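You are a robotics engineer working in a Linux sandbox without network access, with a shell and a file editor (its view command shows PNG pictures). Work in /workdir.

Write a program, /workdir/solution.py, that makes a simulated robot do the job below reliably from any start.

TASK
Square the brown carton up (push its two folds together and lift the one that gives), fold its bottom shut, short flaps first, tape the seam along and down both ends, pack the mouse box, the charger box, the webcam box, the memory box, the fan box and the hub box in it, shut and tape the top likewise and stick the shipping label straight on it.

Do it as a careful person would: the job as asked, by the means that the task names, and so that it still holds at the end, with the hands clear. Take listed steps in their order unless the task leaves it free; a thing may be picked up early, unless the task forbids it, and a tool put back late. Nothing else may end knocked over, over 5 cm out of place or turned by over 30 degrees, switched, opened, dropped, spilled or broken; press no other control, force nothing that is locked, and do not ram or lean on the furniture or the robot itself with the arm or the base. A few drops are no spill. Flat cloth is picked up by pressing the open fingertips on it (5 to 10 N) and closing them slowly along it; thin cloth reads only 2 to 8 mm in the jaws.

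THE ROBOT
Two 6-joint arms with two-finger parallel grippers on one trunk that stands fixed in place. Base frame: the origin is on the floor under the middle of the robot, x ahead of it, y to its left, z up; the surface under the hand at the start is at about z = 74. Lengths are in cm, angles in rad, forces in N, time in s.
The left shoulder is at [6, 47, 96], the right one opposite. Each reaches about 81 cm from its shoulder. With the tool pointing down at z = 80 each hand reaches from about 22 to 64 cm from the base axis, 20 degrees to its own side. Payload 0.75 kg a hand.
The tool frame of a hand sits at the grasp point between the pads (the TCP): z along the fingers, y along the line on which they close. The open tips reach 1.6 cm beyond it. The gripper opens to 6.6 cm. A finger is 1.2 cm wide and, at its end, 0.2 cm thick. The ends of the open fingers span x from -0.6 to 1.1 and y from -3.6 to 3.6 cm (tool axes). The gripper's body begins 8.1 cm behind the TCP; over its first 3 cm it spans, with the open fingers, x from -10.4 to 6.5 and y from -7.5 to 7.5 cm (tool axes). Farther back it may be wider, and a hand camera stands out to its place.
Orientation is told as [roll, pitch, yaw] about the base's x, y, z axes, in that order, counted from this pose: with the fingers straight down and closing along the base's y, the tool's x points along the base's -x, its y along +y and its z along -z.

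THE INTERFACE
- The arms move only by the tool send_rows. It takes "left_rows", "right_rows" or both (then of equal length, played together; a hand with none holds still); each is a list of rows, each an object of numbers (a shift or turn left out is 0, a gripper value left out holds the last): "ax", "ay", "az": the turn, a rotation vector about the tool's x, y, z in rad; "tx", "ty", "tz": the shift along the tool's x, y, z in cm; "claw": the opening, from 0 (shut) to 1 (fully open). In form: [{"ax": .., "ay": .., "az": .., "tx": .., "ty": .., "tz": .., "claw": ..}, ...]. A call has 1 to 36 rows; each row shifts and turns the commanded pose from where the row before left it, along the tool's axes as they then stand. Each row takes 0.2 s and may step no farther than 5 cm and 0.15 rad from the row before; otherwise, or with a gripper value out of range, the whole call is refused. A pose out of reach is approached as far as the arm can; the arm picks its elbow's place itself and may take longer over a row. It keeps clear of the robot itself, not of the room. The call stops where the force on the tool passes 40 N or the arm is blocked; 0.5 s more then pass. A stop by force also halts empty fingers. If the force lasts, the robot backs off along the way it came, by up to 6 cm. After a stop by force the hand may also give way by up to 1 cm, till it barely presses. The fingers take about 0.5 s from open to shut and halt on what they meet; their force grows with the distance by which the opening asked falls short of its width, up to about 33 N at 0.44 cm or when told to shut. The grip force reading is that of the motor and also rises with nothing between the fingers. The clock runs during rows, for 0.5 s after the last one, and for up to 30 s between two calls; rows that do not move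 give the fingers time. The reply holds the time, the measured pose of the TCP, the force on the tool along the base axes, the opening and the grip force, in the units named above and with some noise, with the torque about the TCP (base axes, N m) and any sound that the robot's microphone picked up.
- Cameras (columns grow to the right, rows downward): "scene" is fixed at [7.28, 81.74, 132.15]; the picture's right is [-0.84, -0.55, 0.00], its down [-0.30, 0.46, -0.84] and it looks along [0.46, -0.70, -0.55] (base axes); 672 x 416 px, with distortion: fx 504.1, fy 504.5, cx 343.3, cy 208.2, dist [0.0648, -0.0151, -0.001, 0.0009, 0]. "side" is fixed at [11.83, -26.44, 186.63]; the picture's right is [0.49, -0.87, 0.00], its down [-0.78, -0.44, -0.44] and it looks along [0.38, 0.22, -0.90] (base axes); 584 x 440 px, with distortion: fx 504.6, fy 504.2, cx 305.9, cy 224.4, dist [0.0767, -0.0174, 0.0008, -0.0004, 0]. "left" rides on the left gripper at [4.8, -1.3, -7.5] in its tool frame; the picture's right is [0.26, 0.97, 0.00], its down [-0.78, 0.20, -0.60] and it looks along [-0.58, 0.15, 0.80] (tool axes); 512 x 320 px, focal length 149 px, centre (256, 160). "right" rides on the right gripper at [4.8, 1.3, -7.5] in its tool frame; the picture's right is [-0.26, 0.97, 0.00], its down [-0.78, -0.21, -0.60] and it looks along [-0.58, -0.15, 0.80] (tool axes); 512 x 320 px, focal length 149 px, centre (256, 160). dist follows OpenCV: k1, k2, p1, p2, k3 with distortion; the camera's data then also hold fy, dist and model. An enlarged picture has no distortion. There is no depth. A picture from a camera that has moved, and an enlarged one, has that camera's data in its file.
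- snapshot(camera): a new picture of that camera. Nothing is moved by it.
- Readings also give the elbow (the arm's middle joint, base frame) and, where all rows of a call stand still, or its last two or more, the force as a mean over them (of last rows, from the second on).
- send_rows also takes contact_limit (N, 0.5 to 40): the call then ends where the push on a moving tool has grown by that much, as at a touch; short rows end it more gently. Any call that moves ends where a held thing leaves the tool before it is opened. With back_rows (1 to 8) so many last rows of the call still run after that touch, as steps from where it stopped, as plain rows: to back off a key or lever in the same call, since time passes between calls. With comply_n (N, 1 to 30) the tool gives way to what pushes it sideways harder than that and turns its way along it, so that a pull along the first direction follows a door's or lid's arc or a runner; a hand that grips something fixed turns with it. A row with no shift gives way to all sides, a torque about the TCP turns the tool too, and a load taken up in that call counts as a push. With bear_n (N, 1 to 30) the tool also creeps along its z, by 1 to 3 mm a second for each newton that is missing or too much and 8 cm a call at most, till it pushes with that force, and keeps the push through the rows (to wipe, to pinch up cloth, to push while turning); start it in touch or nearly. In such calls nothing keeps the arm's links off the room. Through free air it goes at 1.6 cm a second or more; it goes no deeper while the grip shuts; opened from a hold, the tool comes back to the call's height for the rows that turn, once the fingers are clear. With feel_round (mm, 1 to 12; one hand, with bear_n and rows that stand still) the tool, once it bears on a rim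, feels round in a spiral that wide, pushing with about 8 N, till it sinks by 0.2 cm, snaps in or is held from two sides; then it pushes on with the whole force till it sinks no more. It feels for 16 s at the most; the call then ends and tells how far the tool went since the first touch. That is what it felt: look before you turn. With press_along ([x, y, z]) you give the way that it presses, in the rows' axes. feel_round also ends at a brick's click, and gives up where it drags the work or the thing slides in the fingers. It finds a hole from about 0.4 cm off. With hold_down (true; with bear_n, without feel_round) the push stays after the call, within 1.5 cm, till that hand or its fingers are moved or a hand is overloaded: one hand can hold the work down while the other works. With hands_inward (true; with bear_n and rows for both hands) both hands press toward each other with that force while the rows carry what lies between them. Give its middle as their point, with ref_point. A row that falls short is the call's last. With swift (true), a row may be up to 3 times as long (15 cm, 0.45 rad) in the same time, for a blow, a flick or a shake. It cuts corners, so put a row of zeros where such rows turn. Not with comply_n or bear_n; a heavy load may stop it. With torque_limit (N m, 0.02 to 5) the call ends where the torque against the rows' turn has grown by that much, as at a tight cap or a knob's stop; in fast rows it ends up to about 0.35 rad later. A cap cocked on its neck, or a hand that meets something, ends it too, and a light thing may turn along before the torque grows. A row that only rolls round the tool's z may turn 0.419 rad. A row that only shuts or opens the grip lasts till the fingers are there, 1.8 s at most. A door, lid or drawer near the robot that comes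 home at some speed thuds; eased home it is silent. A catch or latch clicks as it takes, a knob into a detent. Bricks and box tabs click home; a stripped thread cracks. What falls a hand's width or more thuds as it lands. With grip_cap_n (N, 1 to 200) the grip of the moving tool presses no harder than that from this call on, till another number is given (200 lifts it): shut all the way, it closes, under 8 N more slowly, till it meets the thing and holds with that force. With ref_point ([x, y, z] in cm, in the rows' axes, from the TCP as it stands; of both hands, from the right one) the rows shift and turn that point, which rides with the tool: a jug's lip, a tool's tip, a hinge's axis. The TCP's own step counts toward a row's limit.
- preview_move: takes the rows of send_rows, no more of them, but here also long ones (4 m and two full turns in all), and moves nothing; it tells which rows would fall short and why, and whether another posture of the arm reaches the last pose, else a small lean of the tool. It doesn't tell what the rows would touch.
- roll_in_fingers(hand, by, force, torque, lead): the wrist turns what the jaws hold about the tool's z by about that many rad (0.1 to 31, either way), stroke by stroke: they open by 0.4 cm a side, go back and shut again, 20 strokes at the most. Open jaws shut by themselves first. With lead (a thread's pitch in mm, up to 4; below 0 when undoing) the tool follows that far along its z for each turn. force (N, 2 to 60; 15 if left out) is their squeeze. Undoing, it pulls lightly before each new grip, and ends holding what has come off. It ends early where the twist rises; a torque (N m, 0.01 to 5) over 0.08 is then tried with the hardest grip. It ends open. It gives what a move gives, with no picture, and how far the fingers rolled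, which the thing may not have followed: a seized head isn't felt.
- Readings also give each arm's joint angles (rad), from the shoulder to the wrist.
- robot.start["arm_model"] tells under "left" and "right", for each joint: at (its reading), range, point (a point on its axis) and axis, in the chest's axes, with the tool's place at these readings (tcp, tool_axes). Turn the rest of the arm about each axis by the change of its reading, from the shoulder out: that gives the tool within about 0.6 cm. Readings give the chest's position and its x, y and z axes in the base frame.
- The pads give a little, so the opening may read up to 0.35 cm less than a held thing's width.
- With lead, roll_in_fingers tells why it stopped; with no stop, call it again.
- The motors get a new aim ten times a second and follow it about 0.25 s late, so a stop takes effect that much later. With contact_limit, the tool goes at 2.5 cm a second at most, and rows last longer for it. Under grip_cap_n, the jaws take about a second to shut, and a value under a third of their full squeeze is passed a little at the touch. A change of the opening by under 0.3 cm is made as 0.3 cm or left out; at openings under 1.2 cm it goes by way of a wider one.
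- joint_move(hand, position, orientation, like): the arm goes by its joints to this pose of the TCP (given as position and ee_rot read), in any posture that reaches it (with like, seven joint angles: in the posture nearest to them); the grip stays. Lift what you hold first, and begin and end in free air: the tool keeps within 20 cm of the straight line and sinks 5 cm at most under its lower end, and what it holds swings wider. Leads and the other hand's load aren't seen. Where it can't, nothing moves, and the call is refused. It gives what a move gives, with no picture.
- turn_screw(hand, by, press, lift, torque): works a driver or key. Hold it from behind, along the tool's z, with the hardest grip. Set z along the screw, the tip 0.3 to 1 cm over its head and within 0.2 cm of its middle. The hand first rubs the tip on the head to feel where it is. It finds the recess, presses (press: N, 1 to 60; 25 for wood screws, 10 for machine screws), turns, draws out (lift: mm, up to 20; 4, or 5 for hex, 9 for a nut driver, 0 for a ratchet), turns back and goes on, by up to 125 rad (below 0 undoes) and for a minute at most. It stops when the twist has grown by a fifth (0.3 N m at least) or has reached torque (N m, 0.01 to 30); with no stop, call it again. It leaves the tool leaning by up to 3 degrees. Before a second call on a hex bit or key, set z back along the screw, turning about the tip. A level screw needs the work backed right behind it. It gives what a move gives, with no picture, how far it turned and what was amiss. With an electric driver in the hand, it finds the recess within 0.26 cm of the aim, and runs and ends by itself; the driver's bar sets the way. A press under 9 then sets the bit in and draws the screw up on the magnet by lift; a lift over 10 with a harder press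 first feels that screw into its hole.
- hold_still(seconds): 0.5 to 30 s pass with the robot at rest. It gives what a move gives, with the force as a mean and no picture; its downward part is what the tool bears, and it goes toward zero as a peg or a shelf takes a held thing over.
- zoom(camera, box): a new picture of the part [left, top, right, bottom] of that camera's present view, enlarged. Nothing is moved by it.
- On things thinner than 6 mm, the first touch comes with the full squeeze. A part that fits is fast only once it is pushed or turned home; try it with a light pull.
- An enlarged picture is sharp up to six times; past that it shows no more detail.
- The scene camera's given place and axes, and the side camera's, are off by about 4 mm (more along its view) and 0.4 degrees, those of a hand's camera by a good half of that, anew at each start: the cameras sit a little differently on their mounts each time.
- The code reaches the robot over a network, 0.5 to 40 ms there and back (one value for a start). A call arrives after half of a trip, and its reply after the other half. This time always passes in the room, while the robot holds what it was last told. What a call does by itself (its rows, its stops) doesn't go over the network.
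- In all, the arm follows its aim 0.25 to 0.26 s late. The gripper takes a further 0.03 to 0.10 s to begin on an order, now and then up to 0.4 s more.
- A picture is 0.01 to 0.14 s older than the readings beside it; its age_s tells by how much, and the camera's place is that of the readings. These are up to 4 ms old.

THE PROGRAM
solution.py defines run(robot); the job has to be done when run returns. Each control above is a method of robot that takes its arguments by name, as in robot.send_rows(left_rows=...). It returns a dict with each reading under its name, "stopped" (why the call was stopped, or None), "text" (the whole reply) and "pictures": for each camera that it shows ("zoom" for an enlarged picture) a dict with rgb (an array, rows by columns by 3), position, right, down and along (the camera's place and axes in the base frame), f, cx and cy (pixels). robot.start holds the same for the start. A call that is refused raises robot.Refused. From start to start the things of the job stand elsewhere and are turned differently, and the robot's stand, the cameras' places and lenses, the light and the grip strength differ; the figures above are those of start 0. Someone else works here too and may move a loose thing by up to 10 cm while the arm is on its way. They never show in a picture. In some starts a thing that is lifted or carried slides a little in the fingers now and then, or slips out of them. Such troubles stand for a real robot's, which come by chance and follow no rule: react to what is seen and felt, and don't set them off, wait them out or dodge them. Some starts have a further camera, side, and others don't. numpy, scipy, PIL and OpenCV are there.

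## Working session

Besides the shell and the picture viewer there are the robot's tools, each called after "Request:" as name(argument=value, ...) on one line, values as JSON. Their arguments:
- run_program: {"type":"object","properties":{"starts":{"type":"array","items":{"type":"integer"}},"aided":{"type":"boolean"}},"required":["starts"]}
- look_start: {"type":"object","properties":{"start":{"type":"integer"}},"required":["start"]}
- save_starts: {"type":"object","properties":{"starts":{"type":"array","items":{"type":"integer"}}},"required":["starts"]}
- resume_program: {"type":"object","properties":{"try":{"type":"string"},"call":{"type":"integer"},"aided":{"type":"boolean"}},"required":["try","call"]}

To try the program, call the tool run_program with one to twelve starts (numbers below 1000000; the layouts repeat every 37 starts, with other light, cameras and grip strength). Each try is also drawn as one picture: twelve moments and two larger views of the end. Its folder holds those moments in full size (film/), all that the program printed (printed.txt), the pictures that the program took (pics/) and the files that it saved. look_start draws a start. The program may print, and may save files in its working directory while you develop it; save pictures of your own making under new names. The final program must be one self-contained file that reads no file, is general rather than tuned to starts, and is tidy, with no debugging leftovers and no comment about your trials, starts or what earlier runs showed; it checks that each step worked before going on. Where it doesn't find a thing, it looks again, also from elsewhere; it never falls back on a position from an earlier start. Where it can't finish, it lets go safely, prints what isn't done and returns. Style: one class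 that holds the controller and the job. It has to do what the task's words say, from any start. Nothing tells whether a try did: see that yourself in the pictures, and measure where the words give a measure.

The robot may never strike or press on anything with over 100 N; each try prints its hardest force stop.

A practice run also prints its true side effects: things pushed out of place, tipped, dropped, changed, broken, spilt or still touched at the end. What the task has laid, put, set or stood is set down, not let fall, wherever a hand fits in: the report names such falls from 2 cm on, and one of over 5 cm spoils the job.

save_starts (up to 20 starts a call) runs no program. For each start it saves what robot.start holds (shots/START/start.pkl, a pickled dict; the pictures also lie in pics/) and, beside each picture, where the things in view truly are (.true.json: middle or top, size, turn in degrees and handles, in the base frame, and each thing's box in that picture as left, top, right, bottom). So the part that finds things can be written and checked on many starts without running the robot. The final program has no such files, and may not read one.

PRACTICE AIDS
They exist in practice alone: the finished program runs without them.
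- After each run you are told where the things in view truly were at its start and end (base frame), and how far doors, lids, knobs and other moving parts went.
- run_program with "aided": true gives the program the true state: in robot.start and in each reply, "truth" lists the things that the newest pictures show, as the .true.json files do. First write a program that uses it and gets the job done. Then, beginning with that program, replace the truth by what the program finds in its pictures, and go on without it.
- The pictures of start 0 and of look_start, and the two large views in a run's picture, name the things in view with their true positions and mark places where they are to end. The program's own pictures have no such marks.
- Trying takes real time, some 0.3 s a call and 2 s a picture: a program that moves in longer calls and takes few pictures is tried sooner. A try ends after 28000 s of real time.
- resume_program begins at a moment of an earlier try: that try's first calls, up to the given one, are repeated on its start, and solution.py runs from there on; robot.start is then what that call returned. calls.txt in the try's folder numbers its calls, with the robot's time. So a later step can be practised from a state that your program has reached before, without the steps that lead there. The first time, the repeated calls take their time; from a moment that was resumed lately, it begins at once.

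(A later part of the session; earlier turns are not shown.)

Request:
run_program(starts=[457,434,468,469,470,471,472,473,474,475,476,477], aided=true)

```text
start 457: the program ran to its end; ended at 1360 s after 906 calls; force stops 0; side effects: none; picture: runs/143_start457/film.png
truly, at the start (base frame, cm): brown carton middle [43.0, 13.0, 74.2], turned -90.0 degrees; mouse box middle [36.3, 51.5, 75.9], turned 82.0 degrees; brown carton inside top [38.5, 13.0, 82.3], turned -90.0 degrees; charger box middle [33.3, 34.2, 75.7], turned -180.0 degrees; webcam box middle [63.3, 13.4, 76.3], turned 50.0 degrees; memory box middle [54.4, 48.2, 75.0], turned 23.0 degrees; fan box middle [57.9, 30.4, 75.2], turned -148.0 degrees; hub box middle [66.3, 43.0, 75.2], turned 111.0 degrees; shipping label middle [53.5, -37.5, 81.5], turned -90.0 degrees; brown carton back bottom flap middle [33.9, -3.0, 75.1], turned to 0.0 degrees (shut 90.0, open 0.0); brown carton back wall middle [43.0, -3.0, 75.1], turned to 178.0 degrees (shut 90.0, open 0.0); brown carton front bottom flap middle [33.9, 13.0, 74.2], turned to 0.0 degrees (shut 90.0, open 0.0); brown carton left bottom flap middle [34.3, 16.0, 74.8], turned to 0.0 degrees (shut 90.0, open 0.0); brown carton back top flap middle [52.1, -3.0, 75.1], turned to 0.0 degrees (shut 90.0, open 0.0); brown carton left wall middle [43.0, 16.0, 74.8], turned to 2.0 degrees (shut 90.0, open 0.0); brown carton front top flap middle [52.1, 13.0, 74.2], turned to 0.0 degrees (shut 90.0, open 0.0)
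truly, at the end (base frame, cm): brown carton middle [37.0, -13.5, 79.2], turned 179.0 degrees; mouse box middle [37.0, -8.1, 76.2], turned 179.0 degrees; brown carton inside top [37.1, -5.3, 74.8], turned 179.0 degrees; charger box middle [37.2, -7.6, 79.8], turned -2.0 degrees; webcam box middle [37.7, 0.0, 77.0], turned -93.0 degrees; memory box middle [30.7, -6.8, 75.7], turned -180.0 degrees; fan box middle [44.0, -8.9, 75.9], turned 178.0 degrees; hub box middle [42.9, -1.8, 75.9], turned 176.0 degrees; shipping label middle [37.2, -9.5, 84.5], turned -91.0 degrees; label feeder middle [56.1, -37.5, 77.7], turned -90.0 degrees
truly, parts that move: brown carton back bottom flap turns from 90 (shut) to 0 (open) degrees: 0 at the start, -2.5 to 90.3 on the way, 90 at the end; brown carton back wall turns from 90 (shut) to 0 (open) degrees: 178 at the start, 45 to 178 on the way, 89.6 at the end; brown carton front bottom flap turns from 90 (shut) to 0 (open) degrees: 0 at the start, -1.1 to 90.3 on the way, 90 at the end; brown carton left bottom flap turns from 90 (shut) to 0 (open) degrees: 0 at the start, 0 to 142.5 on the way, 89.7 at the end; brown carton back top flap turns from 90 (shut) to 0 (open) degrees: 0 at the start, -149.9 to 90.3 on the way, 90.2 at the end; brown carton left wall turns from 90 (shut) to 0 (open) degrees: 2 at the start, 2 to 97.6 on the way, 90.4 at the end; brown carton front top flap turns from 90 (shut) to 0 (open) degrees: 0 at the start, -151.4 to 90.3 on the way, 90.2 at the end; brown carton left top flap turns from 90 (shut) to 0 (open) degrees: 0 at the start, 0 to 145 on the way, 89.9 at the end
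Trouble: the arm stopped short (stopped in row 1 (left hand): the held thing left the tool; the commanded pose is now the measured one)
Trouble: the webcam cannot be laid flat

start 434: the program ran to its end; ended at 1292 s after 870 calls; force stops 0; side effects: none; picture: runs/143_start434/film.png
truly, at the start (base frame, cm): brown carton middle [48.2, 15.3, 74.2], turned -78.0 degrees; mouse box middle [43.1, 37.3, 75.9], turned -93.0 degrees; brown carton inside top [43.8, 14.4, 82.3], turned -78.0 degrees; charger box middle [50.4, 46.7, 75.7], turned 59.0 degrees; webcam box middle [46.0, 56.5, 76.3], turned 66.0 degrees; memory box middle [67.8, 45.5, 75.0], turned 128.0 degrees; fan box middle [59.8, 35.7, 75.2], turned 112.0 degrees; hub box middle [65.3, 21.3, 75.2], turned -141.0 degrees; shipping label middle [54.1, -37.0, 81.5], turned -103.0 degrees; brown carton back bottom flap middle [42.7, -2.3, 75.1], turned to 0.0 degrees (shut 90.0, open 0.0); brown carton right bottom flap middle [43.8, -5.1, 74.5], turned to -0.0 degrees (shut 90.0, open 0.0); brown carton front bottom flap middle [39.3, 13.4, 74.2], turned to 0.0 degrees (shut 90.0, open 0.0); brown carton left bottom flap middle [39.0, 16.4, 74.8], turned to 0.0 degrees (shut 90.0, open 0.0); brown carton back wall middle [51.6, -0.3, 75.1], turned to 178.0 degrees (shut 90.0, open 0.0); brown carton right wall middle [52.3, -3.2, 74.5], turned to 2.0 degrees (shut 90.0, open 0.0); brown carton left wall middle [47.5, 18.3, 74.8], turned to 2.0 degrees (shut 90.0, open 0.0)
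truly, at the end (base frame, cm): brown carton middle [37.3, -12.5, 79.2], turned 179.0 degrees; mouse box middle [37.3, -7.5, 76.2], turned -2.0 degrees; brown carton inside top [37.5, -4.3, 74.8], turned 179.0 degrees; charger box middle [37.6, -6.7, 79.8], turned 178.0 degrees; webcam box middle [37.9, 1.0, 77.0], turned -94.0 degrees; memory box middle [31.1, -5.9, 75.7], turned 177.0 degrees; fan box middle [44.5, -8.3, 75.9], turned 179.0 degrees; hub box middle [43.4, -1.1, 75.9], turned -179.0 degrees; shipping label middle [37.8, -8.7, 84.5], turned -92.0 degrees; label feeder middle [56.6, -37.6, 77.7], turned -103.0 degrees
truly, parts that move: brown carton back bottom flap turns from 90 (shut) to 0 (open) degrees: 0 at the start, -3.4 to 90.3 on the way, 90 at the end; brown carton right bottom flap turns from 90 (shut) to 0 (open) degrees: -0 at the start, -0 to 141.6 on the way, 89.7 at the end; brown carton front bottom flap turns from 90 (shut) to 0 (open) degrees: 0 at the start, -0.8 to 90.3 on the way, 90 at the end; brown carton left bottom flap turns from 90 (shut) to 0 (open) degrees: 0 at the start, 0 to 142.5 on the way, 89.7 at the end; brown carton back wall turns from 90 (shut) to 0 (open) degrees: 178 at the start, 45 to 178 on the way, 89.6 at the end; brown carton right wall turns from 90 (shut) to 0 (open) degrees: 2 at the start, 2 to 135 on the way, 90.4 at the end; brown carton left wall turns from 90 (shut) to 0 (open) degrees: 2 at the start, 2 to 96.6 on the way, 90.4 at the end; brown carton left top flap turns from 90 (shut) to 0 (open) degrees: 0 at the start, 0 to 144.4 on the way, 89.9 at the end

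start 468: the program ran to its end; ended at 1224 s after 825 calls; force stops 0; side effects: none; picture: runs/143_start468/film.png
truly, at the start (base frame, cm): brown carton middle [43.0, 11.5, 74.2], turned -75.0 degrees; mouse box middle [39.5, 38.6, 75.9], turned -145.0 degrees; brown carton inside top [38.6, 10.4, 82.3], turned -75.0 degrees; charger box middle [58.6, 39.7, 75.7], turned 105.0 degrees; webcam box middle [53.5, 31.7, 76.3], turned -97.0 degrees; memory box middle [58.7, 53.3, 75.0], turned -113.0 degrees; fan box middle [33.8, 50.3, 75.2], turned 13.0 degrees; hub box middle [44.3, 51.2, 75.2], turned -122.0 degrees; shipping label middle [51.9, -41.0, 81.5], turned -76.0 degrees; brown carton back bottom flap middle [38.1, -6.2, 75.1], turned to 0.0 degrees (shut 90.0, open 0.0); brown carton front bottom flap middle [34.1, 9.2, 74.2], turned to 0.0 degrees (shut 90.0, open 0.0); brown carton left bottom flap middle [33.7, 12.2, 74.8], turned to 0.0 degrees (shut 90.0, open 0.0); brown carton left wall middle [42.2, 14.4, 74.8], turned to 2.0 degrees (shut 90.0, open 0.0); brown carton right bottom flap middle [39.3, -9.1, 74.5], turned to -0.0 degrees (shut 90.0, open 0.0); brown carton left top flap middle [50.7, 16.6, 74.8], turned to 0.0 degrees (shut 90.0, open 0.0); brown carton back wall middle [47.0, -3.9, 75.1], turned to 178.0 degrees (shut 90.0, open 0.0)
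truly, at the end (base frame, cm): brown carton middle [37.6, -13.4, 79.2], turned 179.0 degrees; mouse box middle [38.0, -8.4, 76.2], turned -1.0 degrees; charger box middle [38.1, -7.8, 79.8], turned 178.0 degrees; webcam box middle [38.3, 0.1, 77.0], turned 87.0 degrees; memory box middle [31.3, -6.6, 75.7], turned -1.0 degrees; fan box middle [44.6, -9.2, 75.9], turned 179.0 degrees; hub box middle [43.8, -2.4, 75.9], turned 1.0 degrees; shipping label middle [38.1, -9.4, 84.5], turned -91.0 degrees; label feeder middle [54.5, -40.4, 77.7], turned -76.0 degrees
truly, parts that move: brown carton back bottom flap turns from 90 (shut) to 0 (open) degrees: 0 at the start, -2.9 to 90.3 on the way, 90 at the end; brown carton front bottom flap turns from 90 (shut) to 0 (open) degrees: 0 at the start, -1.4 to 90.3 on the way, 90 at the end; brown carton left bottom flap turns from 90 (shut) to 0 (open) degrees: 0 at the start, 0 to 143.4 on the way, 89.7 at the end; brown carton left wall turns from 90 (shut) to 0 (open) degrees: 2 at the start, 2 to 100.2 on the way, 90.6 at the end; brown carton right bottom flap turns from 90 (shut) to 0 (open) degrees: -0 at the start, -0 to 141.7 on the way, 89.7 at the end; brown carton left top flap turns from 90 (shut) to 0 (open) degrees: 0 at the start, 0 to 146.1 on the way, 89.9 at the end; brown carton back wall turns from 90 (shut) to 0 (open) degrees: 178 at the start, 45 to 178 on the way, 89.4 at the end; brown carton back top flap turns from 90 (shut) to 0 (open) degrees: 0 at the start, -150.6 to 90.3 on the way, 90.2 at the end

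start 469: the program ran to its end; ended at 1296 s after 887 calls; force stops 0; side effects: none; picture: runs/143_start469/film.png
truly, at the start (base frame, cm): brown carton middle [47.7, -1.1, 74.2], turned -126.0 degrees; mouse box middle [32.9, 21.8, 75.9], turned -117.0 degrees; brown carton inside top [44.1, 1.5, 82.3], turned -126.0 degrees; charger box middle [50.4, 19.6, 75.7], turned 179.0 degrees; webcam box middle [43.9, 42.6, 76.3], turned 122.0 degrees; memory box middle [49.4, 32.9, 75.0], turned 66.0 degrees; fan box middle [31.2, 32.1, 75.2], turned 94.0 degrees; hub box middle [68.3, 30.4, 75.2], turned 167.0 degrees; shipping label middle [59.0, -46.9, 81.5], turned -102.0 degrees; brown carton back bottom flap middle [30.9, -8.6, 75.1], turned to 0.0 degrees (shut 90.0, open 0.0); brown carton right bottom flap middle [29.4, -11.2, 74.5], turned to -0.0 degrees (shut 90.0, open 0.0); brown carton back wall middle [38.2, -14.0, 75.1], turned to 178.0 degrees (shut 90.0, open 0.0); brown carton front bottom flap middle [40.4, 4.3, 74.2], turned to 0.0 degrees (shut 90.0, open 0.0); brown carton left bottom flap middle [42.5, 6.5, 74.8], turned to 0.0 degrees (shut 90.0, open 0.0); brown carton back top flap middle [45.6, -19.4, 75.1], turned to 0.0 degrees (shut 90.0, open 0.0); brown carton left wall middle [49.5, 1.3, 74.8], turned to 2.0 degrees (shut 90.0, open 0.0)
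truly, at the end (base frame, cm): brown carton middle [37.0, -13.5, 79.2], turned 178.0 degrees; mouse box middle [37.1, -8.4, 76.2], turned -2.0 degrees; brown carton inside top [37.3, -5.3, 74.8], turned 178.0 degrees; charger box middle [37.2, -7.8, 79.8], turned -2.0 degrees; webcam box middle [38.0, -0.1, 77.0], turned -95.0 degrees; memory box middle [31.1, -6.4, 75.7], turned 178.0 degrees; fan box middle [44.3, -9.4, 75.9], turned -91.0 degrees; hub box middle [43.2, -2.1, 75.9], turned -6.0 degrees; shipping label middle [37.4, -9.4, 84.5], turned -92.0 degrees; red tape gun middle [48.0, -30.1, 76.9], turned 3.0 degrees; label feeder middle [61.5, -47.5, 77.7], turned -102.0 degrees
truly, parts that move: brown carton back bottom flap turns from 90 (shut) to 0 (open) degrees: 0 at the start, -2.6 to 90.3 on the way, 90 at the end; brown carton right bottom flap turns from 90 (shut) to 0 (open) degrees: -0 at the start, -0 to 141.4 on the way, 89.7 at the end; brown carton back wall turns from 90 (shut) to 0 (open) degrees: 178 at the start, 45 to 178 on the way, 88.9 at the end; brown carton front bottom flap turns from 90 (shut) to 0 (open) degrees: 0 at the start, -1.3 to 90.3 on the way, 90 at the end; brown carton left bottom flap turns from 90 (shut) to 0 (open) degrees: 0 at the start, 0 to 140.4 on the way, 89.7 at the end; brown carton back top flap turns from 90 (shut) to 0 (open) degrees: 0 at the start, -152.3 to 90.3 on the way, 90.2 at the end; brown carton left wall turns from 90 (shut) to 0 (open) degrees: 2 at the start, 2 to 99 on the way, 91.1 at the end; brown carton left top flap turns from 90 (shut) to 0 (open) degrees: 0 at the start, 0 to 143.9 on the way, 89.9 at the end

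start 470: the program ran to its end; ended at 1255 s after 862 calls; force stops 0; side effects: none; picture: runs/143_start470/film.png
truly, at the start (base frame, cm): brown carton middle [48.0, 8.0, 74.2], turned -90.0 degrees; mouse box middle [39.6, 31.2, 75.9], turned 97.0 degrees; brown carton inside top [43.5, 8.0, 82.3], turned -90.0 degrees; charger box middle [41.8, 43.3, 75.7], turned -13.0 degrees; webcam box middle [55.9, 46.7, 76.3], turned 176.0 degrees; memory box middle [52.3, 27.0, 75.0], turned 103.0 degrees; fan box middle [62.3, 28.8, 75.2], turned 166.0 degrees; hub box middle [70.2, 32.9, 75.2], turned 1.0 degrees; shipping label middle [58.5, -42.5, 81.5], turned -90.0 degrees; brown carton back bottom flap middle [38.9, -8.0, 75.1], turned to 0.0 degrees (shut 90.0, open 0.0); brown carton left bottom flap middle [39.3, 11.0, 74.8], turned to 0.0 degrees (shut 90.0, open 0.0); brown carton right bottom flap middle [39.3, -11.0, 74.5], turned to -0.0 degrees (shut 90.0, open 0.0); brown carton front bottom flap middle [38.9, 8.0, 74.2], turned to 0.0 degrees (shut 90.0, open 0.0); brown carton left wall middle [48.0, 11.0, 74.8], turned to 2.0 degrees (shut 90.0, open 0.0); brown carton back wall middle [48.0, -8.0, 75.1], turned to 178.0 degrees (shut 90.0, open 0.0); brown carton left top flap middle [56.7, 11.0, 74.8], turned to 0.0 degrees (shut 90.0, open 0.0)
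truly, at the end (base frame, cm): brown carton middle [38.0, -13.3, 79.2], turned -180.0 degrees; mouse box middle [38.0, -8.3, 76.2], turned 180.0 degrees; brown carton inside top [38.0, -5.1, 74.8], turned -180.0 degrees; charger box middle [38.1, -7.9, 79.8], turned 0.0 degrees; webcam box middle [38.5, 0.2, 77.0], turned 88.0 degrees; memory box middle [31.8, -6.9, 75.7], turned -180.0 degrees; fan box middle [45.0, -9.0, 75.9], turned -180.0 degrees; hub box middle [44.4, -2.1, 75.9], turned 178.0 degrees; shipping label middle [38.7, -8.9, 84.5], turned -90.0 degrees; label feeder middle [61.1, -42.5, 77.7], turned -90.0 degrees
truly, parts that move: brown carton back bottom flap turns from 90 (shut) to 0 (open) degrees: 0 at the start, -2.4 to 90.3 on the way, 90 at the end; brown carton left bottom flap turns from 90 (shut) to 0 (open) degrees: 0 at the start, 0 to 142.7 on the way, 89.7 at the end; brown carton right bottom flap turns from 90 (shut) to 0 (open) degrees: -0 at the start, -0 to 141.2 on the way, 89.7 at the end; brown carton front bottom flap turns from 90 (shut) to 0 (open) degrees: 0 at the start, -1 to 90.3 on the way, 90 at the end; brown carton left wall turns from 90 (shut) to 0 (open) degrees: 2 at the start, 2 to 97.2 on the way, 90.4 at the end; brown carton back wall turns from 90 (shut) to 0 (open) degrees: 178 at the start, 45 to 178 on the way, 89.6 at the end; brown carton left top flap turns from 90 (shut) to 0 (open) degrees: 0 at the start, 0 to 146 on the way, 89.9 at the end; brown carton back top flap turns from 90 (shut) to 0 (open) degrees: 0 at the start, -151.9 to 90.3 on the way, 90.1 at the end

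start 471: the program ran to its end; ended at 1266 s after 858 calls; force stops 0; side effects: none; picture: runs/143_start471/film.png
truly, at the start (base frame, cm): mouse box middle [43.1, 37.3, 75.9], turned -93.0 degrees; brown carton inside top [43.8, 14.4, 82.3], turned -78.0 degrees; charger box middle [50.4, 46.7, 75.7], turned 59.0 degrees; webcam box middle [46.0, 56.4, 76.3], turned 66.0 degrees; memory box middle [67.8, 45.5, 75.0], turned 128.0 degrees; fan box middle [59.8, 35.7, 75.2], turned 112.0 degrees; hub box middle [65.3, 21.3, 75.2], turned -141.0 degrees; shipping label middle [54.1, -37.0, 81.5], turned -103.0 degrees; brown carton back bottom flap middle [42.7, -2.3, 75.1], turned to 0.0 degrees (shut 90.0, open 0.0); brown carton right bottom flap middle [43.8, -5.1, 74.5], turned to -0.0 degrees (shut 90.0, open 0.0); brown carton front bottom flap middle [39.3, 13.3, 74.2], turned to 0.0 degrees (shut 90.0, open 0.0); brown carton left bottom flap middle [39.0, 16.4, 74.8], turned to 0.0 degrees (shut 90.0, open 0.0); brown carton back wall middle [51.6, -0.3, 75.1], turned to 178.0 degrees (shut 90.0, open 0.0); brown carton right wall middle [52.3, -3.3, 74.5], turned to 2.0 degrees (shut 90.0, open 0.0); brown carton left wall middle [47.5, 18.3, 74.8], turned to 2.0 degrees (shut 90.0, open 0.0); red tape gun middle [52.8, -18.9, 76.9], turned 8.0 degrees
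truly, at the end (base frame, cm): brown carton middle [36.9, -12.7, 79.2], turned 179.0 degrees; mouse box middle [37.2, -7.3, 76.2], turned -2.0 degrees; brown carton inside top [37.1, -4.5, 74.8], turned 179.0 degrees; charger box middle [37.1, -6.9, 79.8], turned 178.0 degrees; webcam box middle [38.0, 0.7, 77.0], turned -95.0 degrees; memory box middle [31.0, -5.6, 75.7], turned 177.0 degrees; fan box middle [44.1, -9.0, 75.9], turned -94.0 degrees; hub box middle [43.7, -1.3, 75.9], turned -5.0 degrees; shipping label middle [37.7, -8.8, 84.5], turned -92.0 degrees; label feeder middle [56.6, -37.6, 77.7], turned -103.0 degrees
truly, parts that move: brown carton back bottom flap turns from 90 (shut) to 0 (open) degrees: 0 at the start, -3 to 90.3 on the way, 90 at the end; brown carton right bottom flap turns from 90 (shut) to 0 (open) degrees: -0 at the start, -0 to 141.3 on the way, 89.7 at the end; brown carton front bottom flap turns from 90 (shut) to 0 (open) degrees: 0 at the start, -0.8 to 90.3 on the way, 90 at the end; brown carton left bottom flap turns from 90 (shut) to 0 (open) degrees: 0 at the start, 0 to 141.9 on the way, 89.7 at the end; brown carton back wall turns from 90 (shut) to 0 (open) degrees: 178 at the start, 45 to 178 on the way, 88.4 at the end; brown carton right wall turns from 90 (shut) to 0 (open) degrees: 2 at the start, 2 to 135 on the way, 91.6 at the end; brown carton left wall turns from 90 (shut) to 0 (open) degrees: 2 at the start, 2 to 98.8 on the way, 91.6 at the end; brown carton left top flap turns from 90 (shut) to 0 (open) degrees: 0 at the start, 0 to 145.5 on the way, 89.9 at the end

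start 472: the program ran to its end; ended at 1297 s after 904 calls; force stops 0; side effects: none; picture: runs/143_start472/film.png
truly, at the start (base frame, cm): mouse box middle [40.0, 28.1, 75.9], turned -119.0 degrees; brown carton inside top [42.9, 9.4, 82.3], turned -98.0 degrees; charger box middle [29.3, 25.0, 75.7], turned 173.0 degrees; webcam box middle [64.3, 20.5, 76.3], turned 125.0 degrees; memory box middle [31.8, 48.2, 75.0], turned -36.0 degrees; fan box middle [64.6, 10.6, 75.2], turned 151.0 degrees; hub box middle [54.6, 27.8, 75.2], turned -88.0 degrees; shipping label middle [63.7, -44.0, 81.5], turned -117.0 degrees; brown carton left bottom flap middle [39.1, 12.9, 74.8], turned to 0.0 degrees (shut 90.0, open 0.0); brown carton back bottom flap middle [36.1, -5.8, 75.1], turned to 0.0 degrees (shut 90.0, open 0.0); brown carton left wall middle [47.8, 11.8, 74.8], turned to 2.0 degrees (shut 90.0, open 0.0); brown carton right bottom flap middle [36.1, -8.9, 74.5], turned to -0.0 degrees (shut 90.0, open 0.0); brown carton front bottom flap middle [38.3, 10.0, 74.2], turned to 0.0 degrees (shut 90.0, open 0.0); brown carton back wall middle [45.2, -7.1, 75.1], turned to 178.0 degrees (shut 90.0, open 0.0); brown carton left top flap middle [56.4, 10.6, 74.8], turned to 0.0 degrees (shut 90.0, open 0.0); brown carton right wall middle [44.8, -10.1, 74.5], turned to 2.0 degrees (shut 90.0, open 0.0)
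truly, at the end (base frame, cm): brown carton middle [36.3, -12.7, 79.2], turned 178.0 degrees; mouse box middle [36.6, -7.7, 76.2], turned -2.0 degrees; charger box middle [36.6, -7.0, 79.8], turned 177.0 degrees; webcam box middle [37.3, 0.7, 77.0], turned 86.0 degrees; memory box middle [30.1, -6.0, 75.7], turned -5.0 degrees; fan box middle [43.3, -9.0, 75.9], turned -92.0 degrees; hub box middle [42.8, -1.6, 75.9], turned -4.0 degrees; shipping label middle [37.3, -8.8, 84.5], turned -92.0 degrees; red tape gun middle [42.2, -27.3, 76.9], turned 2.0 degrees
truly, parts that move: brown carton left bottom flap turns from 90 (shut) to 0 (open) degrees: 0 at the start, 0 to 143.1 on the way, 89.7 at the end; brown carton back bottom flap turns from 90 (shut) to 0 (open) degrees: 0 at the start, -2.9 to 90.3 on the way, 90 at the end; brown carton left wall turns from 90 (shut) to 0 (open) degrees: 2 at the start, 2 to 98.7 on the way, 92.2 at the end; brown carton right bottom flap turns from 90 (shut) to 0 (open) degrees: -0 at the start, -0 to 142.7 on the way, 89.7 at the end; brown carton front bottom flap turns from 90 (shut) to 0 (open) degrees: 0 at the start, -0.7 to 90.3 on the way, 90 at the end; brown carton back wall turns from 90 (shut) to 0 (open) degrees: 178 at the start, 45 to 178 on the way, 87.8 at the end; brown carton left top flap turns from 90 (shut) to 0 (open) degrees: 0 at the start, 0 to 145 on the way, 89.9 at the end; brown carton right wall turns from 90 (shut) to 0 (open) degrees: 2 at the start, 2 to 135 on the way, 92.2 at the end

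start 473: the program ran to its end; ended at 1338 s after 929 calls; force stops 0; side effects: none; picture: runs/143_start473/film.png
truly, at the start (base frame, cm): brown carton middle [29.1, 9.5, 74.2], turned -84.0 degrees; mouse box middle [37.3, 31.7, 75.9], turned 145.0 degrees; brown carton inside top [24.7, 9.0, 82.3], turned -84.0 degrees; charger box middle [59.5, 39.1, 75.7], turned 117.0 degrees; webcam box middle [54.4, 5.7, 76.3], turned -129.0 degrees; memory box middle [40.9, 48.8, 75.0], turned 78.0 degrees; fan box middle [63.4, 26.6, 75.2], turned 158.0 degrees; hub box middle [49.1, 21.9, 75.2], turned -41.0 degrees; shipping label middle [37.5, -44.7, 81.5], turned -105.0 degrees; brown carton back wall middle [30.9, -6.4, 75.1], turned to 178.0 degrees (shut 90.0, open 0.0); brown carton back top flap middle [39.9, -5.4, 75.1], turned to 0.0 degrees (shut 90.0, open 0.0); brown carton back bottom flap middle [21.8, -7.4, 75.1], turned to 0.0 degrees (shut 90.0, open 0.0); brown carton front top flap middle [38.2, 10.5, 74.2], turned to 0.0 degrees (shut 90.0, open 0.0); brown carton left top flap middle [37.4, 13.5, 74.8], turned to 0.0 degrees (shut 90.0, open 0.0); brown carton left wall middle [28.8, 12.5, 74.8], turned to 2.0 degrees (shut 90.0, open 0.0); red tape gun middle [45.8, -24.9, 76.9], turned -7.0 degrees
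truly, at the end (base frame, cm): brown carton middle [36.1, -12.5, 79.2], turned 176.0 degrees; mouse box middle [36.4, -7.5, 76.2], turned 176.0 degrees; brown carton inside top [36.6, -4.4, 74.8], turned 176.0 degrees; charger box middle [36.4, -7.0, 79.8], turned 176.0 degrees; webcam box middle [37.4, 0.8, 77.0], turned 85.0 degrees; memory box middle [30.4, -5.5, 75.7], turned 177.0 degrees; fan box middle [43.1, -8.8, 75.9], turned 176.0 degrees; hub box middle [42.7, -1.2, 75.9], turned -7.0 degrees; shipping label middle [36.7, -8.5, 84.5], turned -93.0 degrees; label feeder middle [40.0, -45.3, 77.7], turned -105.0 degrees
truly, parts that move: brown carton back wall turns from 90 (shut) to 0 (open) degrees: 178 at the start, 45 to 178 on the way, 88.6 at the end; brown carton back top flap turns from 90 (shut) to 0 (open) degrees: 0 at the start, -152.1 to 90.3 on the way, 90.2 at the end; brown carton back bottom flap turns from 90 (shut) to 0 (open) degrees: 0 at the start, -3.1 to 90.3 on the way, 90 at the end; brown carton front top flap turns from 90 (shut) to 0 (open) degrees: 0 at the start, -152.9 to 90.3 on the way, 90.2 at the end; brown carton left top flap turns from 90 (shut) to 0 (open) degrees: 0 at the start, 0 to 146.1 on the way, 89.9 at the end; brown carton left wall turns from 90 (shut) to 0 (open) degrees: 2 at the start, 2 to 99.6 on the way, 91.4 at the end; brown carton left bottom flap turns from 90 (shut) to 0 (open) degrees: 0 at the start, 0 to 143.5 on the way, 89.7 at the end; brown carton front bottom flap turns from 90 (shut) to 0 (open) degrees: 0 at the start, -1 to 90.3 on the way, 90 at the end
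Trouble: the long flaps do not shut

start 474: the program ran to its end; ended at 1251 s after 874 calls; force stops 0; side effects: none; picture: runs/143_start474/film.png
truly, at the start (base frame, cm): brown carton middle [45.2, 17.3, 74.2], turned -92.0 degrees; mouse box middle [32.7, 36.4, 75.9], turned 46.0 degrees; brown carton inside top [40.7, 17.5, 82.3], turned -92.0 degrees; charger box middle [32.3, 59.6, 75.7], turned -149.0 degrees; webcam box middle [46.5, 38.4, 76.3], turned -137.0 degrees; memory box middle [54.6, 60.9, 75.0], turned 110.0 degrees; fan box middle [56.0, 36.6, 75.2], turned 7.0 degrees; hub box middle [49.0, 51.1, 75.2], turned -24.0 degrees; shipping label middle [43.2, -32.7, 81.5], turned -106.0 degrees; brown carton back bottom flap middle [35.4, 1.7, 75.1], turned to 0.0 degrees (shut 90.0, open 0.0); brown carton back wall middle [44.5, 1.3, 75.1], turned to 178.0 degrees (shut 90.0, open 0.0); brown carton front bottom flap middle [36.1, 17.7, 74.2], turned to 0.0 degrees (shut 90.0, open 0.0); brown carton left bottom flap middle [36.6, 20.7, 74.8], turned to 0.0 degrees (shut 90.0, open 0.0); brown carton left wall middle [45.3, 20.3, 74.8], turned to 2.0 degrees (shut 90.0, open 0.0); red tape gun middle [43.1, -16.9, 76.9], turned -2.0 degrees; brown carton back top flap middle [53.7, 1.0, 75.1], turned to 0.0 degrees (shut 90.0, open 0.0)
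truly, at the end (base frame, cm): brown carton middle [37.7, -12.0, 79.2], turned 178.0 degrees; mouse box middle [37.8, -7.0, 76.2], turned -2.0 degrees; brown carton inside top [37.9, -3.8, 74.8], turned 178.0 degrees; charger box middle [37.9, -6.3, 79.8], turned -3.0 degrees; webcam box middle [38.6, 1.5, 77.0], turned 86.0 degrees; memory box middle [31.6, -5.4, 75.7], turned -3.0 degrees; fan box middle [44.5, -8.2, 75.9], turned 86.0 degrees; hub box middle [44.1, -0.6, 75.9], turned -1.0 degrees; shipping label middle [38.1, -7.9, 84.5], turned -92.0 degrees; label feeder middle [45.7, -33.5, 77.7], turned -106.0 degrees
truly, parts that move: brown carton back bottom flap turns from 90 (shut) to 0 (open) degrees: 0 at the start, -3 to 90.3 on the way, 90 at the end; brown carton back wall turns from 90 (shut) to 0 (open) degrees: 178 at the start, 45 to 178 on the way, 89.3 at the end; brown carton front bottom flap turns from 90 (shut) to 0 (open) degrees: 0 at the start, -1 to 90.3 on the way, 90 at the end; brown carton left bottom flap turns from 90 (shut) to 0 (open) degrees: 0 at the start, 0 to 142.2 on the way, 89.7 at the end; brown carton left wall turns from 90 (shut) to 0 (open) degrees: 2 at the start, 2 to 98.8 on the way, 90.7 at the end; brown carton back top flap turns from 90 (shut) to 0 (open) degrees: 0 at the start, -153.4 to 90.3 on the way, 90.2 at the end; brown carton left top flap turns from 90 (shut) to 0 (open) degrees: 0 at the start, 0 to 146.1 on the way, 89.9 at the end; brown carton front top flap turns from 90 (shut) to 0 (open) degrees: 0 at the start, -151.3 to 90.3 on the way, 90.2 at the end

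start 475: the program ran to its end; ended at 1322 s after 912 calls; force stops 0; side effects: none; picture: runs/143_start475/film.png
truly, at the start (base frame, cm): brown carton middle [38.7, 2.1, 74.2], turned -83.0 degrees; mouse box middle [32.7, 25.1, 75.9], turned 75.0 degrees; brown carton inside top [34.3, 1.5, 82.3], turned -83.0 degrees; charger box middle [37.8, 40.5, 75.7], turned 50.0 degrees; webcam box middle [59.0, 5.0, 76.3], turned 77.0 degrees; memory box middle [54.7, 32.7, 75.0], turned 18.0 degrees; fan box middle [43.7, 26.1, 75.2], turned -59.0 degrees; hub box middle [68.9, 28.3, 75.2], turned 31.0 degrees; shipping label middle [47.4, -51.8, 81.5], turned -118.0 degrees; brown carton back bottom flap middle [31.6, -14.9, 75.1], turned to 0.0 degrees (shut 90.0, open 0.0); brown carton back wall middle [40.7, -13.8, 75.1], turned to 178.0 degrees (shut 90.0, open 0.0); brown carton right bottom flap middle [32.4, -17.8, 74.5], turned to -0.0 degrees (shut 90.0, open 0.0); brown carton front bottom flap middle [29.6, 1.0, 74.2], turned to 0.0 degrees (shut 90.0, open 0.0); brown carton right wall middle [41.1, -16.8, 74.5], turned to 2.0 degrees (shut 90.0, open 0.0); brown carton left bottom flap middle [29.6, 4.0, 74.8], turned to 0.0 degrees (shut 90.0, open 0.0); brown carton left wall middle [38.3, 5.1, 74.8], turned to 2.0 degrees (shut 90.0, open 0.0)
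truly, at the end (base frame, cm): brown carton middle [37.8, -13.3, 79.2], turned 179.0 degrees; mouse box middle [38.0, -7.5, 76.2], turned 178.0 degrees; charger box middle [38.1, -7.6, 79.8], turned 178.0 degrees; webcam box middle [38.6, -0.1, 76.8], turned -93.0 degrees; memory box middle [31.7, -6.3, 75.7], turned 179.0 degrees; fan box middle [45.0, -9.4, 75.9], turned -1.0 degrees; hub box middle [44.0, -1.9, 75.9], turned 177.0 degrees; shipping label middle [38.2, -9.0, 84.5], turned -91.0 degrees; label feeder middle [49.7, -53.0, 77.7], turned -118.0 degrees; red tape gun middle [44.8, -33.9, 76.9], turned -3.0 degrees
truly, parts that move: brown carton back bottom flap turns from 90 (shut) to 0 (open) degrees: 0 at the start, -2.8 to 90.3 on the way, 90 at the end; brown carton back wall turns from 90 (shut) to 0 (open) degrees: 178 at the start, 45 to 178 on the way, 89.1 at the end; brown carton right bottom flap turns from 90 (shut) to 0 (open) degrees: -0 at the start, -0 to 141.5 on the way, 89.7 at the end; brown carton front bottom flap turns from 90 (shut) to 0 (open) degrees: 0 at the start, -1.1 to 90.3 on the way, 90 at the end; brown carton right wall turns from 90 (shut) to 0 (open) degrees: 2 at the start, 2 to 135 on the way, 90.9 at the end; brown carton left bottom flap turns from 90 (shut) to 0 (open) degrees: 0 at the start, 0 to 142.5 on the way, 89.7 at the end; brown carton left wall turns from 90 (shut) to 0 (open) degrees: 2 at the start, 2 to 100.4 on the way, 90.9 at the end; brown carton left top flap turns from 90 (shut) to 0 (open) degrees: 0 at the start, 0 to 143.6 on the way, 89.9 at the end
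Trouble: the arm stopped short (stopped in row 3 (left hand): the held thing left the tool; the commanded pose is now the measured one)

start 476: the program ran to its end; ended at 1265 s after 867 calls; force stops 0; side effects: none; picture: runs/143_start476/film.png
truly, at the start (base frame, cm): brown carton middle [48.0, 13.0, 74.2], turned -90.0 degrees; mouse box middle [39.2, 36.4, 75.9], turned -58.0 degrees; brown carton inside top [43.5, 13.0, 82.3], turned -90.0 degrees; charger box middle [69.1, 36.7, 75.7], turned 52.0 degrees; webcam box middle [66.1, 10.4, 76.3], turned -180.0 degrees; memory box middle [58.6, 48.7, 75.0], turned -139.0 degrees; fan box middle [50.9, 37.2, 75.2], turned 28.0 degrees; hub box middle [72.0, 44.9, 75.2], turned 85.0 degrees; shipping label middle [58.5, -37.5, 81.5], turned -90.0 degrees; brown carton back bottom flap middle [38.9, -3.0, 75.1], turned to 0.0 degrees (shut 90.0, open 0.0); brown carton back wall middle [48.0, -3.0, 75.1], turned to 178.0 degrees (shut 90.0, open 0.0); brown carton front bottom flap middle [38.9, 13.0, 74.2], turned to 0.0 degrees (shut 90.0, open 0.0); brown carton left bottom flap middle [39.3, 16.0, 74.8], turned to 0.0 degrees (shut 90.0, open 0.0); brown carton back top flap middle [57.1, -3.0, 75.1], turned to 0.0 degrees (shut 90.0, open 0.0); brown carton left wall middle [48.0, 16.0, 74.8], turned to 2.0 degrees (shut 90.0, open 0.0); red tape gun middle [49.9, -22.4, 76.9], turned 0.0 degrees
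truly, at the end (base frame, cm): brown carton middle [36.9, -13.0, 79.2], turned 178.0 degrees; mouse box middle [37.1, -7.9, 76.2], turned -1.0 degrees; charger box middle [37.2, -7.6, 79.8], turned 177.0 degrees; webcam box middle [38.0, 0.4, 77.0], turned 86.0 degrees; memory box middle [30.8, -6.0, 75.7], turned -4.0 degrees; fan box middle [44.0, -9.1, 75.9], turned 86.0 degrees; hub box middle [43.4, -2.1, 75.9], turned 178.0 degrees; shipping label middle [37.4, -8.6, 84.5], turned -92.0 degrees
truly, parts that move: brown carton back bottom flap turns from 90 (shut) to 0 (open) degrees: 0 at the start, -2.9 to 90.3 on the way, 90 at the end; brown carton back wall turns from 90 (shut) to 0 (open) degrees: 178 at the start, 45 to 178 on the way, 88.9 at the end; brown carton front bottom flap turns from 90 (shut) to 0 (open) degrees: 0 at the start, -1.4 to 90.3 on the way, 90 at the end; brown carton left bottom flap turns from 90 (shut) to 0 (open) degrees: 0 at the start, 0 to 143.4 on the way, 89.7 at the end; brown carton back top flap turns from 90 (shut) to 0 (open) degrees: 0 at the start, -152.7 to 90.3 on the way, 90.2 at the end; brown carton left wall turns from 90 (shut) to 0 (open) degrees: 2 at the start, 2 to 99.3 on the way, 91.1 at the end; brown carton left top flap turns from 90 (shut) to 0 (open) degrees: 0 at the start, 0 to 146.1 on the way, 89.9 at the end; brown carton front top flap turns from 90 (shut) to 0 (open) degrees: 0 at the start, -147.9 to 90.3 on the way, 90.2 at the end

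start 477: the program ran to its end; ended at 1254 s after 871 calls; force stops 0; side effects: none; picture: runs/143_start477/film.png
truly, at the start (base frame, cm): brown carton middle [43.0, 3.0, 74.2], turned -90.0 degrees; mouse box middle [32.8, 34.7, 75.9], turned -63.0 degrees; brown carton inside top [38.5, 3.0, 82.3], turned -90.0 degrees; charger box middle [46.7, 23.9, 75.7], turned -116.0 degrees; webcam box middle [62.1, 9.5, 76.3], turned -88.0 degrees; memory box middle [59.5, 31.5, 75.0], turned -46.0 degrees; fan box middle [53.1, 41.4, 75.2], turned 65.0 degrees; hub box middle [57.2, 20.2, 75.2], turned 110.0 degrees; shipping label middle [53.5, -47.5, 81.5], turned -90.0 degrees; brown carton back bottom flap middle [33.9, -13.0, 75.1], turned to 0.0 degrees (shut 90.0, open 0.0); brown carton back wall middle [43.0, -13.0, 75.1], turned to 178.0 degrees (shut 90.0, open 0.0); brown carton front bottom flap middle [33.9, 3.0, 74.2], turned to 0.0 degrees (shut 90.0, open 0.0); brown carton right bottom flap middle [34.3, -16.0, 74.5], turned to -0.0 degrees (shut 90.0, open 0.0); brown carton left bottom flap middle [34.3, 6.0, 74.8], turned to 0.0 degrees (shut 90.0, open 0.0); brown carton right wall middle [43.0, -16.0, 74.5], turned to 2.0 degrees (shut 90.0, open 0.0); brown carton left wall middle [43.0, 6.0, 74.8], turned to 2.0 degrees (shut 90.0, open 0.0)
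truly, at the end (base frame, cm): brown carton middle [37.8, -13.2, 79.2], turned 179.0 degrees; mouse box middle [37.8, -8.2, 76.2], turned 0.0 degrees; brown carton inside top [37.8, -5.0, 74.8], turned 179.0 degrees; charger box middle [37.7, -7.8, 79.8], turned 0.0 degrees; webcam box middle [38.2, 0.3, 77.0], turned 88.0 degrees; memory box middle [31.5, -6.5, 75.7], turned 1.0 degrees; fan box middle [44.7, -9.0, 75.9], turned 87.0 degrees; hub box middle [43.5, -1.8, 75.9], turned 175.0 degrees; shipping label middle [38.1, -9.0, 84.5], turned -89.0 degrees; label feeder middle [56.1, -47.5, 77.7], turned -90.0 degrees; red tape gun middle [45.1, -32.2, 76.9], turned 0.0 degrees
truly, parts that move: brown carton back bottom flap turns from 90 (shut) to 0 (open) degrees: 0 at the start, -3.3 to 90.3 on the way, 90 at the end; brown carton back wall turns from 90 (shut) to 0 (open) degrees: 178 at the start, 45 to 178 on the way, 89.5 at the end; brown carton front bottom flap turns from 90 (shut) to 0 (open) degrees: 0 at the start, -1.4 to 90.3 on the way, 90 at the end; brown carton right bottom flap turns from 90 (shut) to 0 (open) degrees: -0 at the start, -0 to 142 on the way, 89.7 at the end; brown carton left bottom flap turns from 90 (shut) to 0 (open) degrees: 0 at the start, 0 to 142.6 on the way, 89.7 at the end; brown carton right wall turns from 90 (shut) to 0 (open) degrees: 2 at the start, 2 to 135 on the way, 90.5 at the end; brown carton left wall turns from 90 (shut) to 0 (open) degrees: 2 at the start, 2 to 99.9 on the way, 90.5 at the end; brown carton left top flap turns from 90 (shut) to 0 (open) degrees: 0 at the start, 0 to 145.1 on the way, 89.9 at the end
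```

```bash
cd /workdir && N=4 W=200 ./sm 143; grep -h "check_hold_on_gun" runs/143_*/log.txt | grep take_gun | cut -c1-150; W=150 H=110 python3 ver.py 143
```

```text
== 143_start434: STEP 20 take the hands away  call 870 t 1292 real 1746 | END call 870 t 1292 real 1746
   623 MISS charger charger [52.37 49.07 75.7 ] yaw -32.3 q0.51 c0.01 moved 3.2 | err [-6.63  1.67  0.  ] 0.7 tilt 0 | hover:1307 close_in:1315 take_box:1486
   841 MISS feeder feeder [ 53.97 -37.16  81.5 ] yaw -14.0 q0.58 c-0.06 moved 0.0 | err [-2.73  0.94 -9.7 ] 1.0 | peel_label:2173
== 143_start457: STEP 20 take the hands away  call 906 t 1360 real 1735 | END call 906 t 1360 real 1735
  STOPPED 563 stopped in row 1 (left hand): the held thing left the tool; the commanded pose is now the measured one
ERROR 11 563 RuntimeError('the arm stopped short (stopped in row 1 (left hand): the held thing left the tool; the commanded pose is now the measured one)') ['pack:1598', 'approach:1183', 'travel:1172'
   571 MISS webcam webcam [35.2  51.87 76.3 ] yaw -7.7 q0.78 c0.15 moved 17.9 | err [-16.4   10.77  -1.2 ] -2.7 tilt 90 | <genexpr>:1260 spot_fallen:1261 find_fallen:1295
   571 MISS webcam webcam [52.55 40.03 77.2 ] yaw 106.5 q0.56 c0.34 moved 3.3 | err [ 0.95 -1.07 -0.3 ] 21.5 tilt 90 | <genexpr>:1260 spot_fallen:1261 find_fallen:1295
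== 143_start468: STEP 20 take the hands away  call 825 t 1224 real 1654 | END call 825 t 1224 real 1654
   799 MISS feeder feeder [ 51.85 -41.42  81.5 ] yaw 13.9 q0.63 c-0.02 moved 0.2 | err [-2.55 -1.02 -9.8 ] -0.1 | peel_label:2173
== 143_start469: STEP 20 take the hands away  call 887 t 1296 real 1724 | END call 887 t 1296 real 1724
   70 MISS webcam webcam [46.67 42.46 76.3 ] yaw 11.5 q0.41 c0.02 moved 2.5 | err [-5.83  1.56  0.  ] -16.5 tilt 0 | close_in:1318 take_box:1486 move_box:1563
   858 MISS feeder feeder [ 59.2  -46.86  81.5 ] yaw -13.5 q0.70 c-0.19 moved 0.1 | err [-2.4   0.54 -9.8 ] -1.5 | peel_label:2173
== 143_start470: STEP 20 take the hands away  call 862 t 1255 real 1703 | END call 862 t 1255 real 1703
   834 MISS feeder feeder [ 58.8 -42.6  81.5] yaw -0.0 q0.69 c-0.18 moved 0.0 | err [-2.8 -0.2 -9.5] -0.0 | peel_label:2173
== 143_start471: STEP 20 take the hands away  call 858 t 1266 real 1676 | END call 858 t 1266 real 1676
   829 MISS feeder feeder [ 53.85 -37.23  81.5 ] yaw -14.7 q0.58 c-0.06 moved 0.1 | err [-2.85  0.77 -9.4 ] 0.3 | peel_label:2173
== 143_start472: STEP 20 take the hands away  call 904 t 1297 real 1754 | END call 904 t 1297 real 1754
   875 MISS feeder feeder [ 63.96 -44.19  81.5 ] yaw -27.2 q0.69 c-0.04 moved 0.0 | err [-2.44  1.11 -9.7 ] -0.2 | peel_label:2173
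== 143_start473: STEP 20 take the hands away  call 929 t 1338 real 1713 | END call 929 t 1338 real 1713
ERROR 16 742 RuntimeError('the long flaps do not shut') ['tape_seam:2135', 'close_long_flaps:1841', 'check_seam:1852']
   900 MISS feeder feeder [ 37.25 -44.77  81.5 ] yaw -13.2 q0.70 c0.03 moved 0.1 | err [ -2.55   0.43 -10.1 ] 1.8 | peel_label:2173
== 143_start474: STEP 20 take the hands away  call 874 t 1251 real 1679 | END call 874 t 1251 real 1679
   847 MISS feeder feeder [ 43.16 -33.38  81.5 ] yaw -16.1 q0.60 c-0.00 moved 0.2 | err [ -2.54   0.12 -10.  ] 1.9 | peel_label:2173
== 143_start475: STEP 20 take the hands away  call 912 t 1322 real 1766 | END call 912 t 1322 real 1766
  STOPPED 121 stopped in row 3 (left hand): the held thing left the tool; the commanded pose is now the measured one
ERROR 1 121 RuntimeError('the arm stopped short (stopped in row 3 (left hand): the held thing left the tool; the commanded pose is now the measured one)') ['make_room:1572', 'move_box:1563', 'take_box
   130 MISS webcam webcam [57.27  4.71 79.5 ] yaw -10.8 q0.58 c0.48 moved 2.0 | err [-0.83 -0.09  3.2 ] 0.2 tilt 0 | <genexpr>:1260 spot_fallen:1261 find_fallen:1295
   130 MISS webcam webcam [56.82  4.63 80.8 ] yaw -10.4 q0.54 c0.37 moved 2.5 | err [-1.28 -0.17  4.5 ] 0.6 tilt 0 | <genexpr>:1260 spot_fallen:1261 find_fallen:1295
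== 143_start476: STEP 20 take the hands away  call 867 t 1265 real 1674 | END call 867 t 1265 real 1674
   839 MISS feeder feeder [ 58.24 -37.67  81.5 ] yaw 1.3 q0.62 c-0.26 moved 0.2 | err [-2.76 -0.17 -9.7 ] 1.3 | peel_label:2173
== 143_start477: STEP 20 take the hands away  call 871 t 1254 real 1667 | END call 871 t 1254 real 1667
   842 MISS feeder feeder [ 53.21 -47.8   81.5 ] yaw 0.7 q0.61 c-0.01 moved 0.0 | err [-2.99 -0.5  -9.4 ] -0.3 | peel_label:2173
   272 gauge gun slid [ 0.19  0.38 -0.04] [ 0.5 -0.7 -0.2] w 2.16 | err [ 0.1   0.   -0.18] 1.2 tilt 63 | gauge_gun:2016 check_hold_on_gun:2019 take_g
   738 gauge gun slid [-0.13  0.11 -0.06] [ 0.9  1.  -0.5] w 2.16 | err [-0.02  0.02  0.13] -0.3 tilt 64 | gauge_gun:2016 check_hold_on_gun:2019 take_
   305 gauge gun slid [0.25 0.06 0.17] [ 0.6 -0.3 -0. ] w 2.16 | err [ 0.57  0.3  -0.27] 0.9 tilt 63 | gauge_gun:2016 check_hold_on_gun:2019 take_gun:
   794 gauge gun slid [ 0.6   0.06 -0.14] [ 0.8  0.7 -0.3] w 2.16 | err [ 0.57  0.22 -0.51] 0.7 tilt 64 | gauge_gun:2016 check_hold_on_gun:2019 take_g
   259 gauge gun slid [ 0.04 -0.01 -0.02] [-0.3  2.4  0.5] w 2.18 | err [ 0.07 -0.14 -0.1 ] 1.6 tilt 65 | gauge_gun:2016 check_hold_on_gun:2019 take_g
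   710 gauge gun slid [0.03 0.09 0.04] [0.1 1.7 0.3] w 2.18 | err [ 0.07 -0.18 -0.03] 1.6 tilt 65 | gauge_gun:2016 check_hold_on_gun:2019 take_gun:199
   325 gauge gun slid [ 0.42  0.05 -0.15] [-0.1 -0.4 -1.5] w 2.16 | err [ 0.38 -0.13 -0.27] -2.5 tilt 63 | gauge_gun:2016 check_hold_on_gun:2019 take_
   771 gauge gun slid [-0.31  0.07 -0.12] [-0.2  1.  -1.2] w 2.16 | err [0.22 0.04 0.25] -2.4 tilt 64 | gauge_gun:2016 check_hold_on_gun:2019 take_gun
   303 gauge gun slid [ 0.2  -0.01 -0.06] [-0.4  2.1 -0.2] w 2.17 | err [ 0.39 -0.21 -0.21] -0.3 tilt 65 | gauge_gun:2016 check_hold_on_gun:2019 take_
   741 gauge gun slid [ 0.01  0.06 -0.03] [-0.   2.1 -0.3] w 2.17 | err [ 0.35 -0.19 -0.07] 0.2 tilt 64 | gauge_gun:2016 check_hold_on_gun:2019 take_g
   292 gauge gun slid [0.1  0.19 0.05] [-0.5 -2.  -0.4] w 2.16 | err [-0.06 -0.1  -0.09] 0.2 tilt 62 | gauge_gun:2016 check_hold_on_gun:2019 take_gun:
   739 gauge gun slid [-0.27  0.3   0.09] [ 0.7 -0.7 -0.4] w 2.16 | err [-0.14 -0.06  0.27] -0.7 tilt 63 | gauge_gun:2016 check_hold_on_gun:2019 take_
   329 gauge gun slid [-0.14  0.   -0.13] [0.7 2.  0.2] w 2.18 | err [ 0.36 -0.    0.11] 0.8 tilt 65 | gauge_gun:2016 check_hold_on_gun:2019 take_gun:
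   781 gauge gun slid [ 0.12  0.02 -0.12] [-0.2  1.3  0.1] w 2.18 | err [ 0.45 -0.06 -0.07] 0.6 tilt 64 | gauge_gun:2016 check_hold_on_gun:2019 take_g
   303 gauge gun slid [-0.83  0.11 -0.06] [-0.4 -0.1 -0. ] w 2.18 | err [-0.21 -0.01  0.58] -0.3 tilt 64 | gauge_gun:2016 check_hold_on_gun:2019 take_
   804 gauge gun slid [ 0.31 -0.04 -0.  ] [ 1.   0.7 -0.4] w 2.18 | err [ 0.16 -0.35 -0.31] -0.8 tilt 64 | gauge_gun:2016 check_hold_on_gun:2019 take_
   306 gauge gun slid [0.05 0.1  0.03] [ 1.1 -0.2  0.1] w 2.16 | err [ 0.01 -0.37 -0.12] -0.2 tilt 63 | gauge_gun:2016 check_hold_on_gun:2019 take_gun
   760 gauge gun slid [ 0.42  0.09 -0.12] [0.2 1.5 0.1] w 2.16 | err [ 0.15 -0.59 -0.5 ] 0.3 tilt 64 | gauge_gun:2016 check_hold_on_gun:2019 take_gun:
   342 gauge gun slid [ 0.25  0.16 -0.14] [-0.3  1.5  0.3] w 2.16 | err [ 0.41  0.25 -0.23] 1.7 tilt 65 | gauge_gun:2016 check_hold_on_gun:2019 take_g
   795 gauge gun slid [ 0.17 -0.02 -0.16] [0.  1.4 0. ] w 2.16 | err [ 0.38  0.23 -0.19] 0.9 tilt 65 | gauge_gun:2016 check_hold_on_gun:2019 take_gun:
   307 gauge gun slid [ 0.11  0.05 -0.12] [ 0.5 -0.7  0.5] w 2.17 | err [-0.24  0.05 -0.26] 0.4 tilt 62 | gauge_gun:2016 check_hold_on_gun:2019 take_g
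   753 gauge gun slid [ 0.1   0.04 -0.01] [-0.6  1.  -0. ] w 2.17 | err [-0.11  0.02 -0.18] -0.3 tilt 64 | gauge_gun:2016 check_hold_on_gun:2019 take_
   305 gauge gun slid [0.02 0.14 0.02] [-0.4  1.6  0.2] w 2.18 | err [-0.29 -0.2   0.1 ] 0.2 tilt 65 | gauge_gun:2016 check_hold_on_gun:2019 take_gun:
   751 gauge gun slid [-0.08  0.06  0.05] [0.1 1.1 0.2] w 2.18 | err [-0.24 -0.16  0.12] 0.2 tilt 64 | gauge_gun:2016 check_hold_on_gun:2019 take_gun:
```

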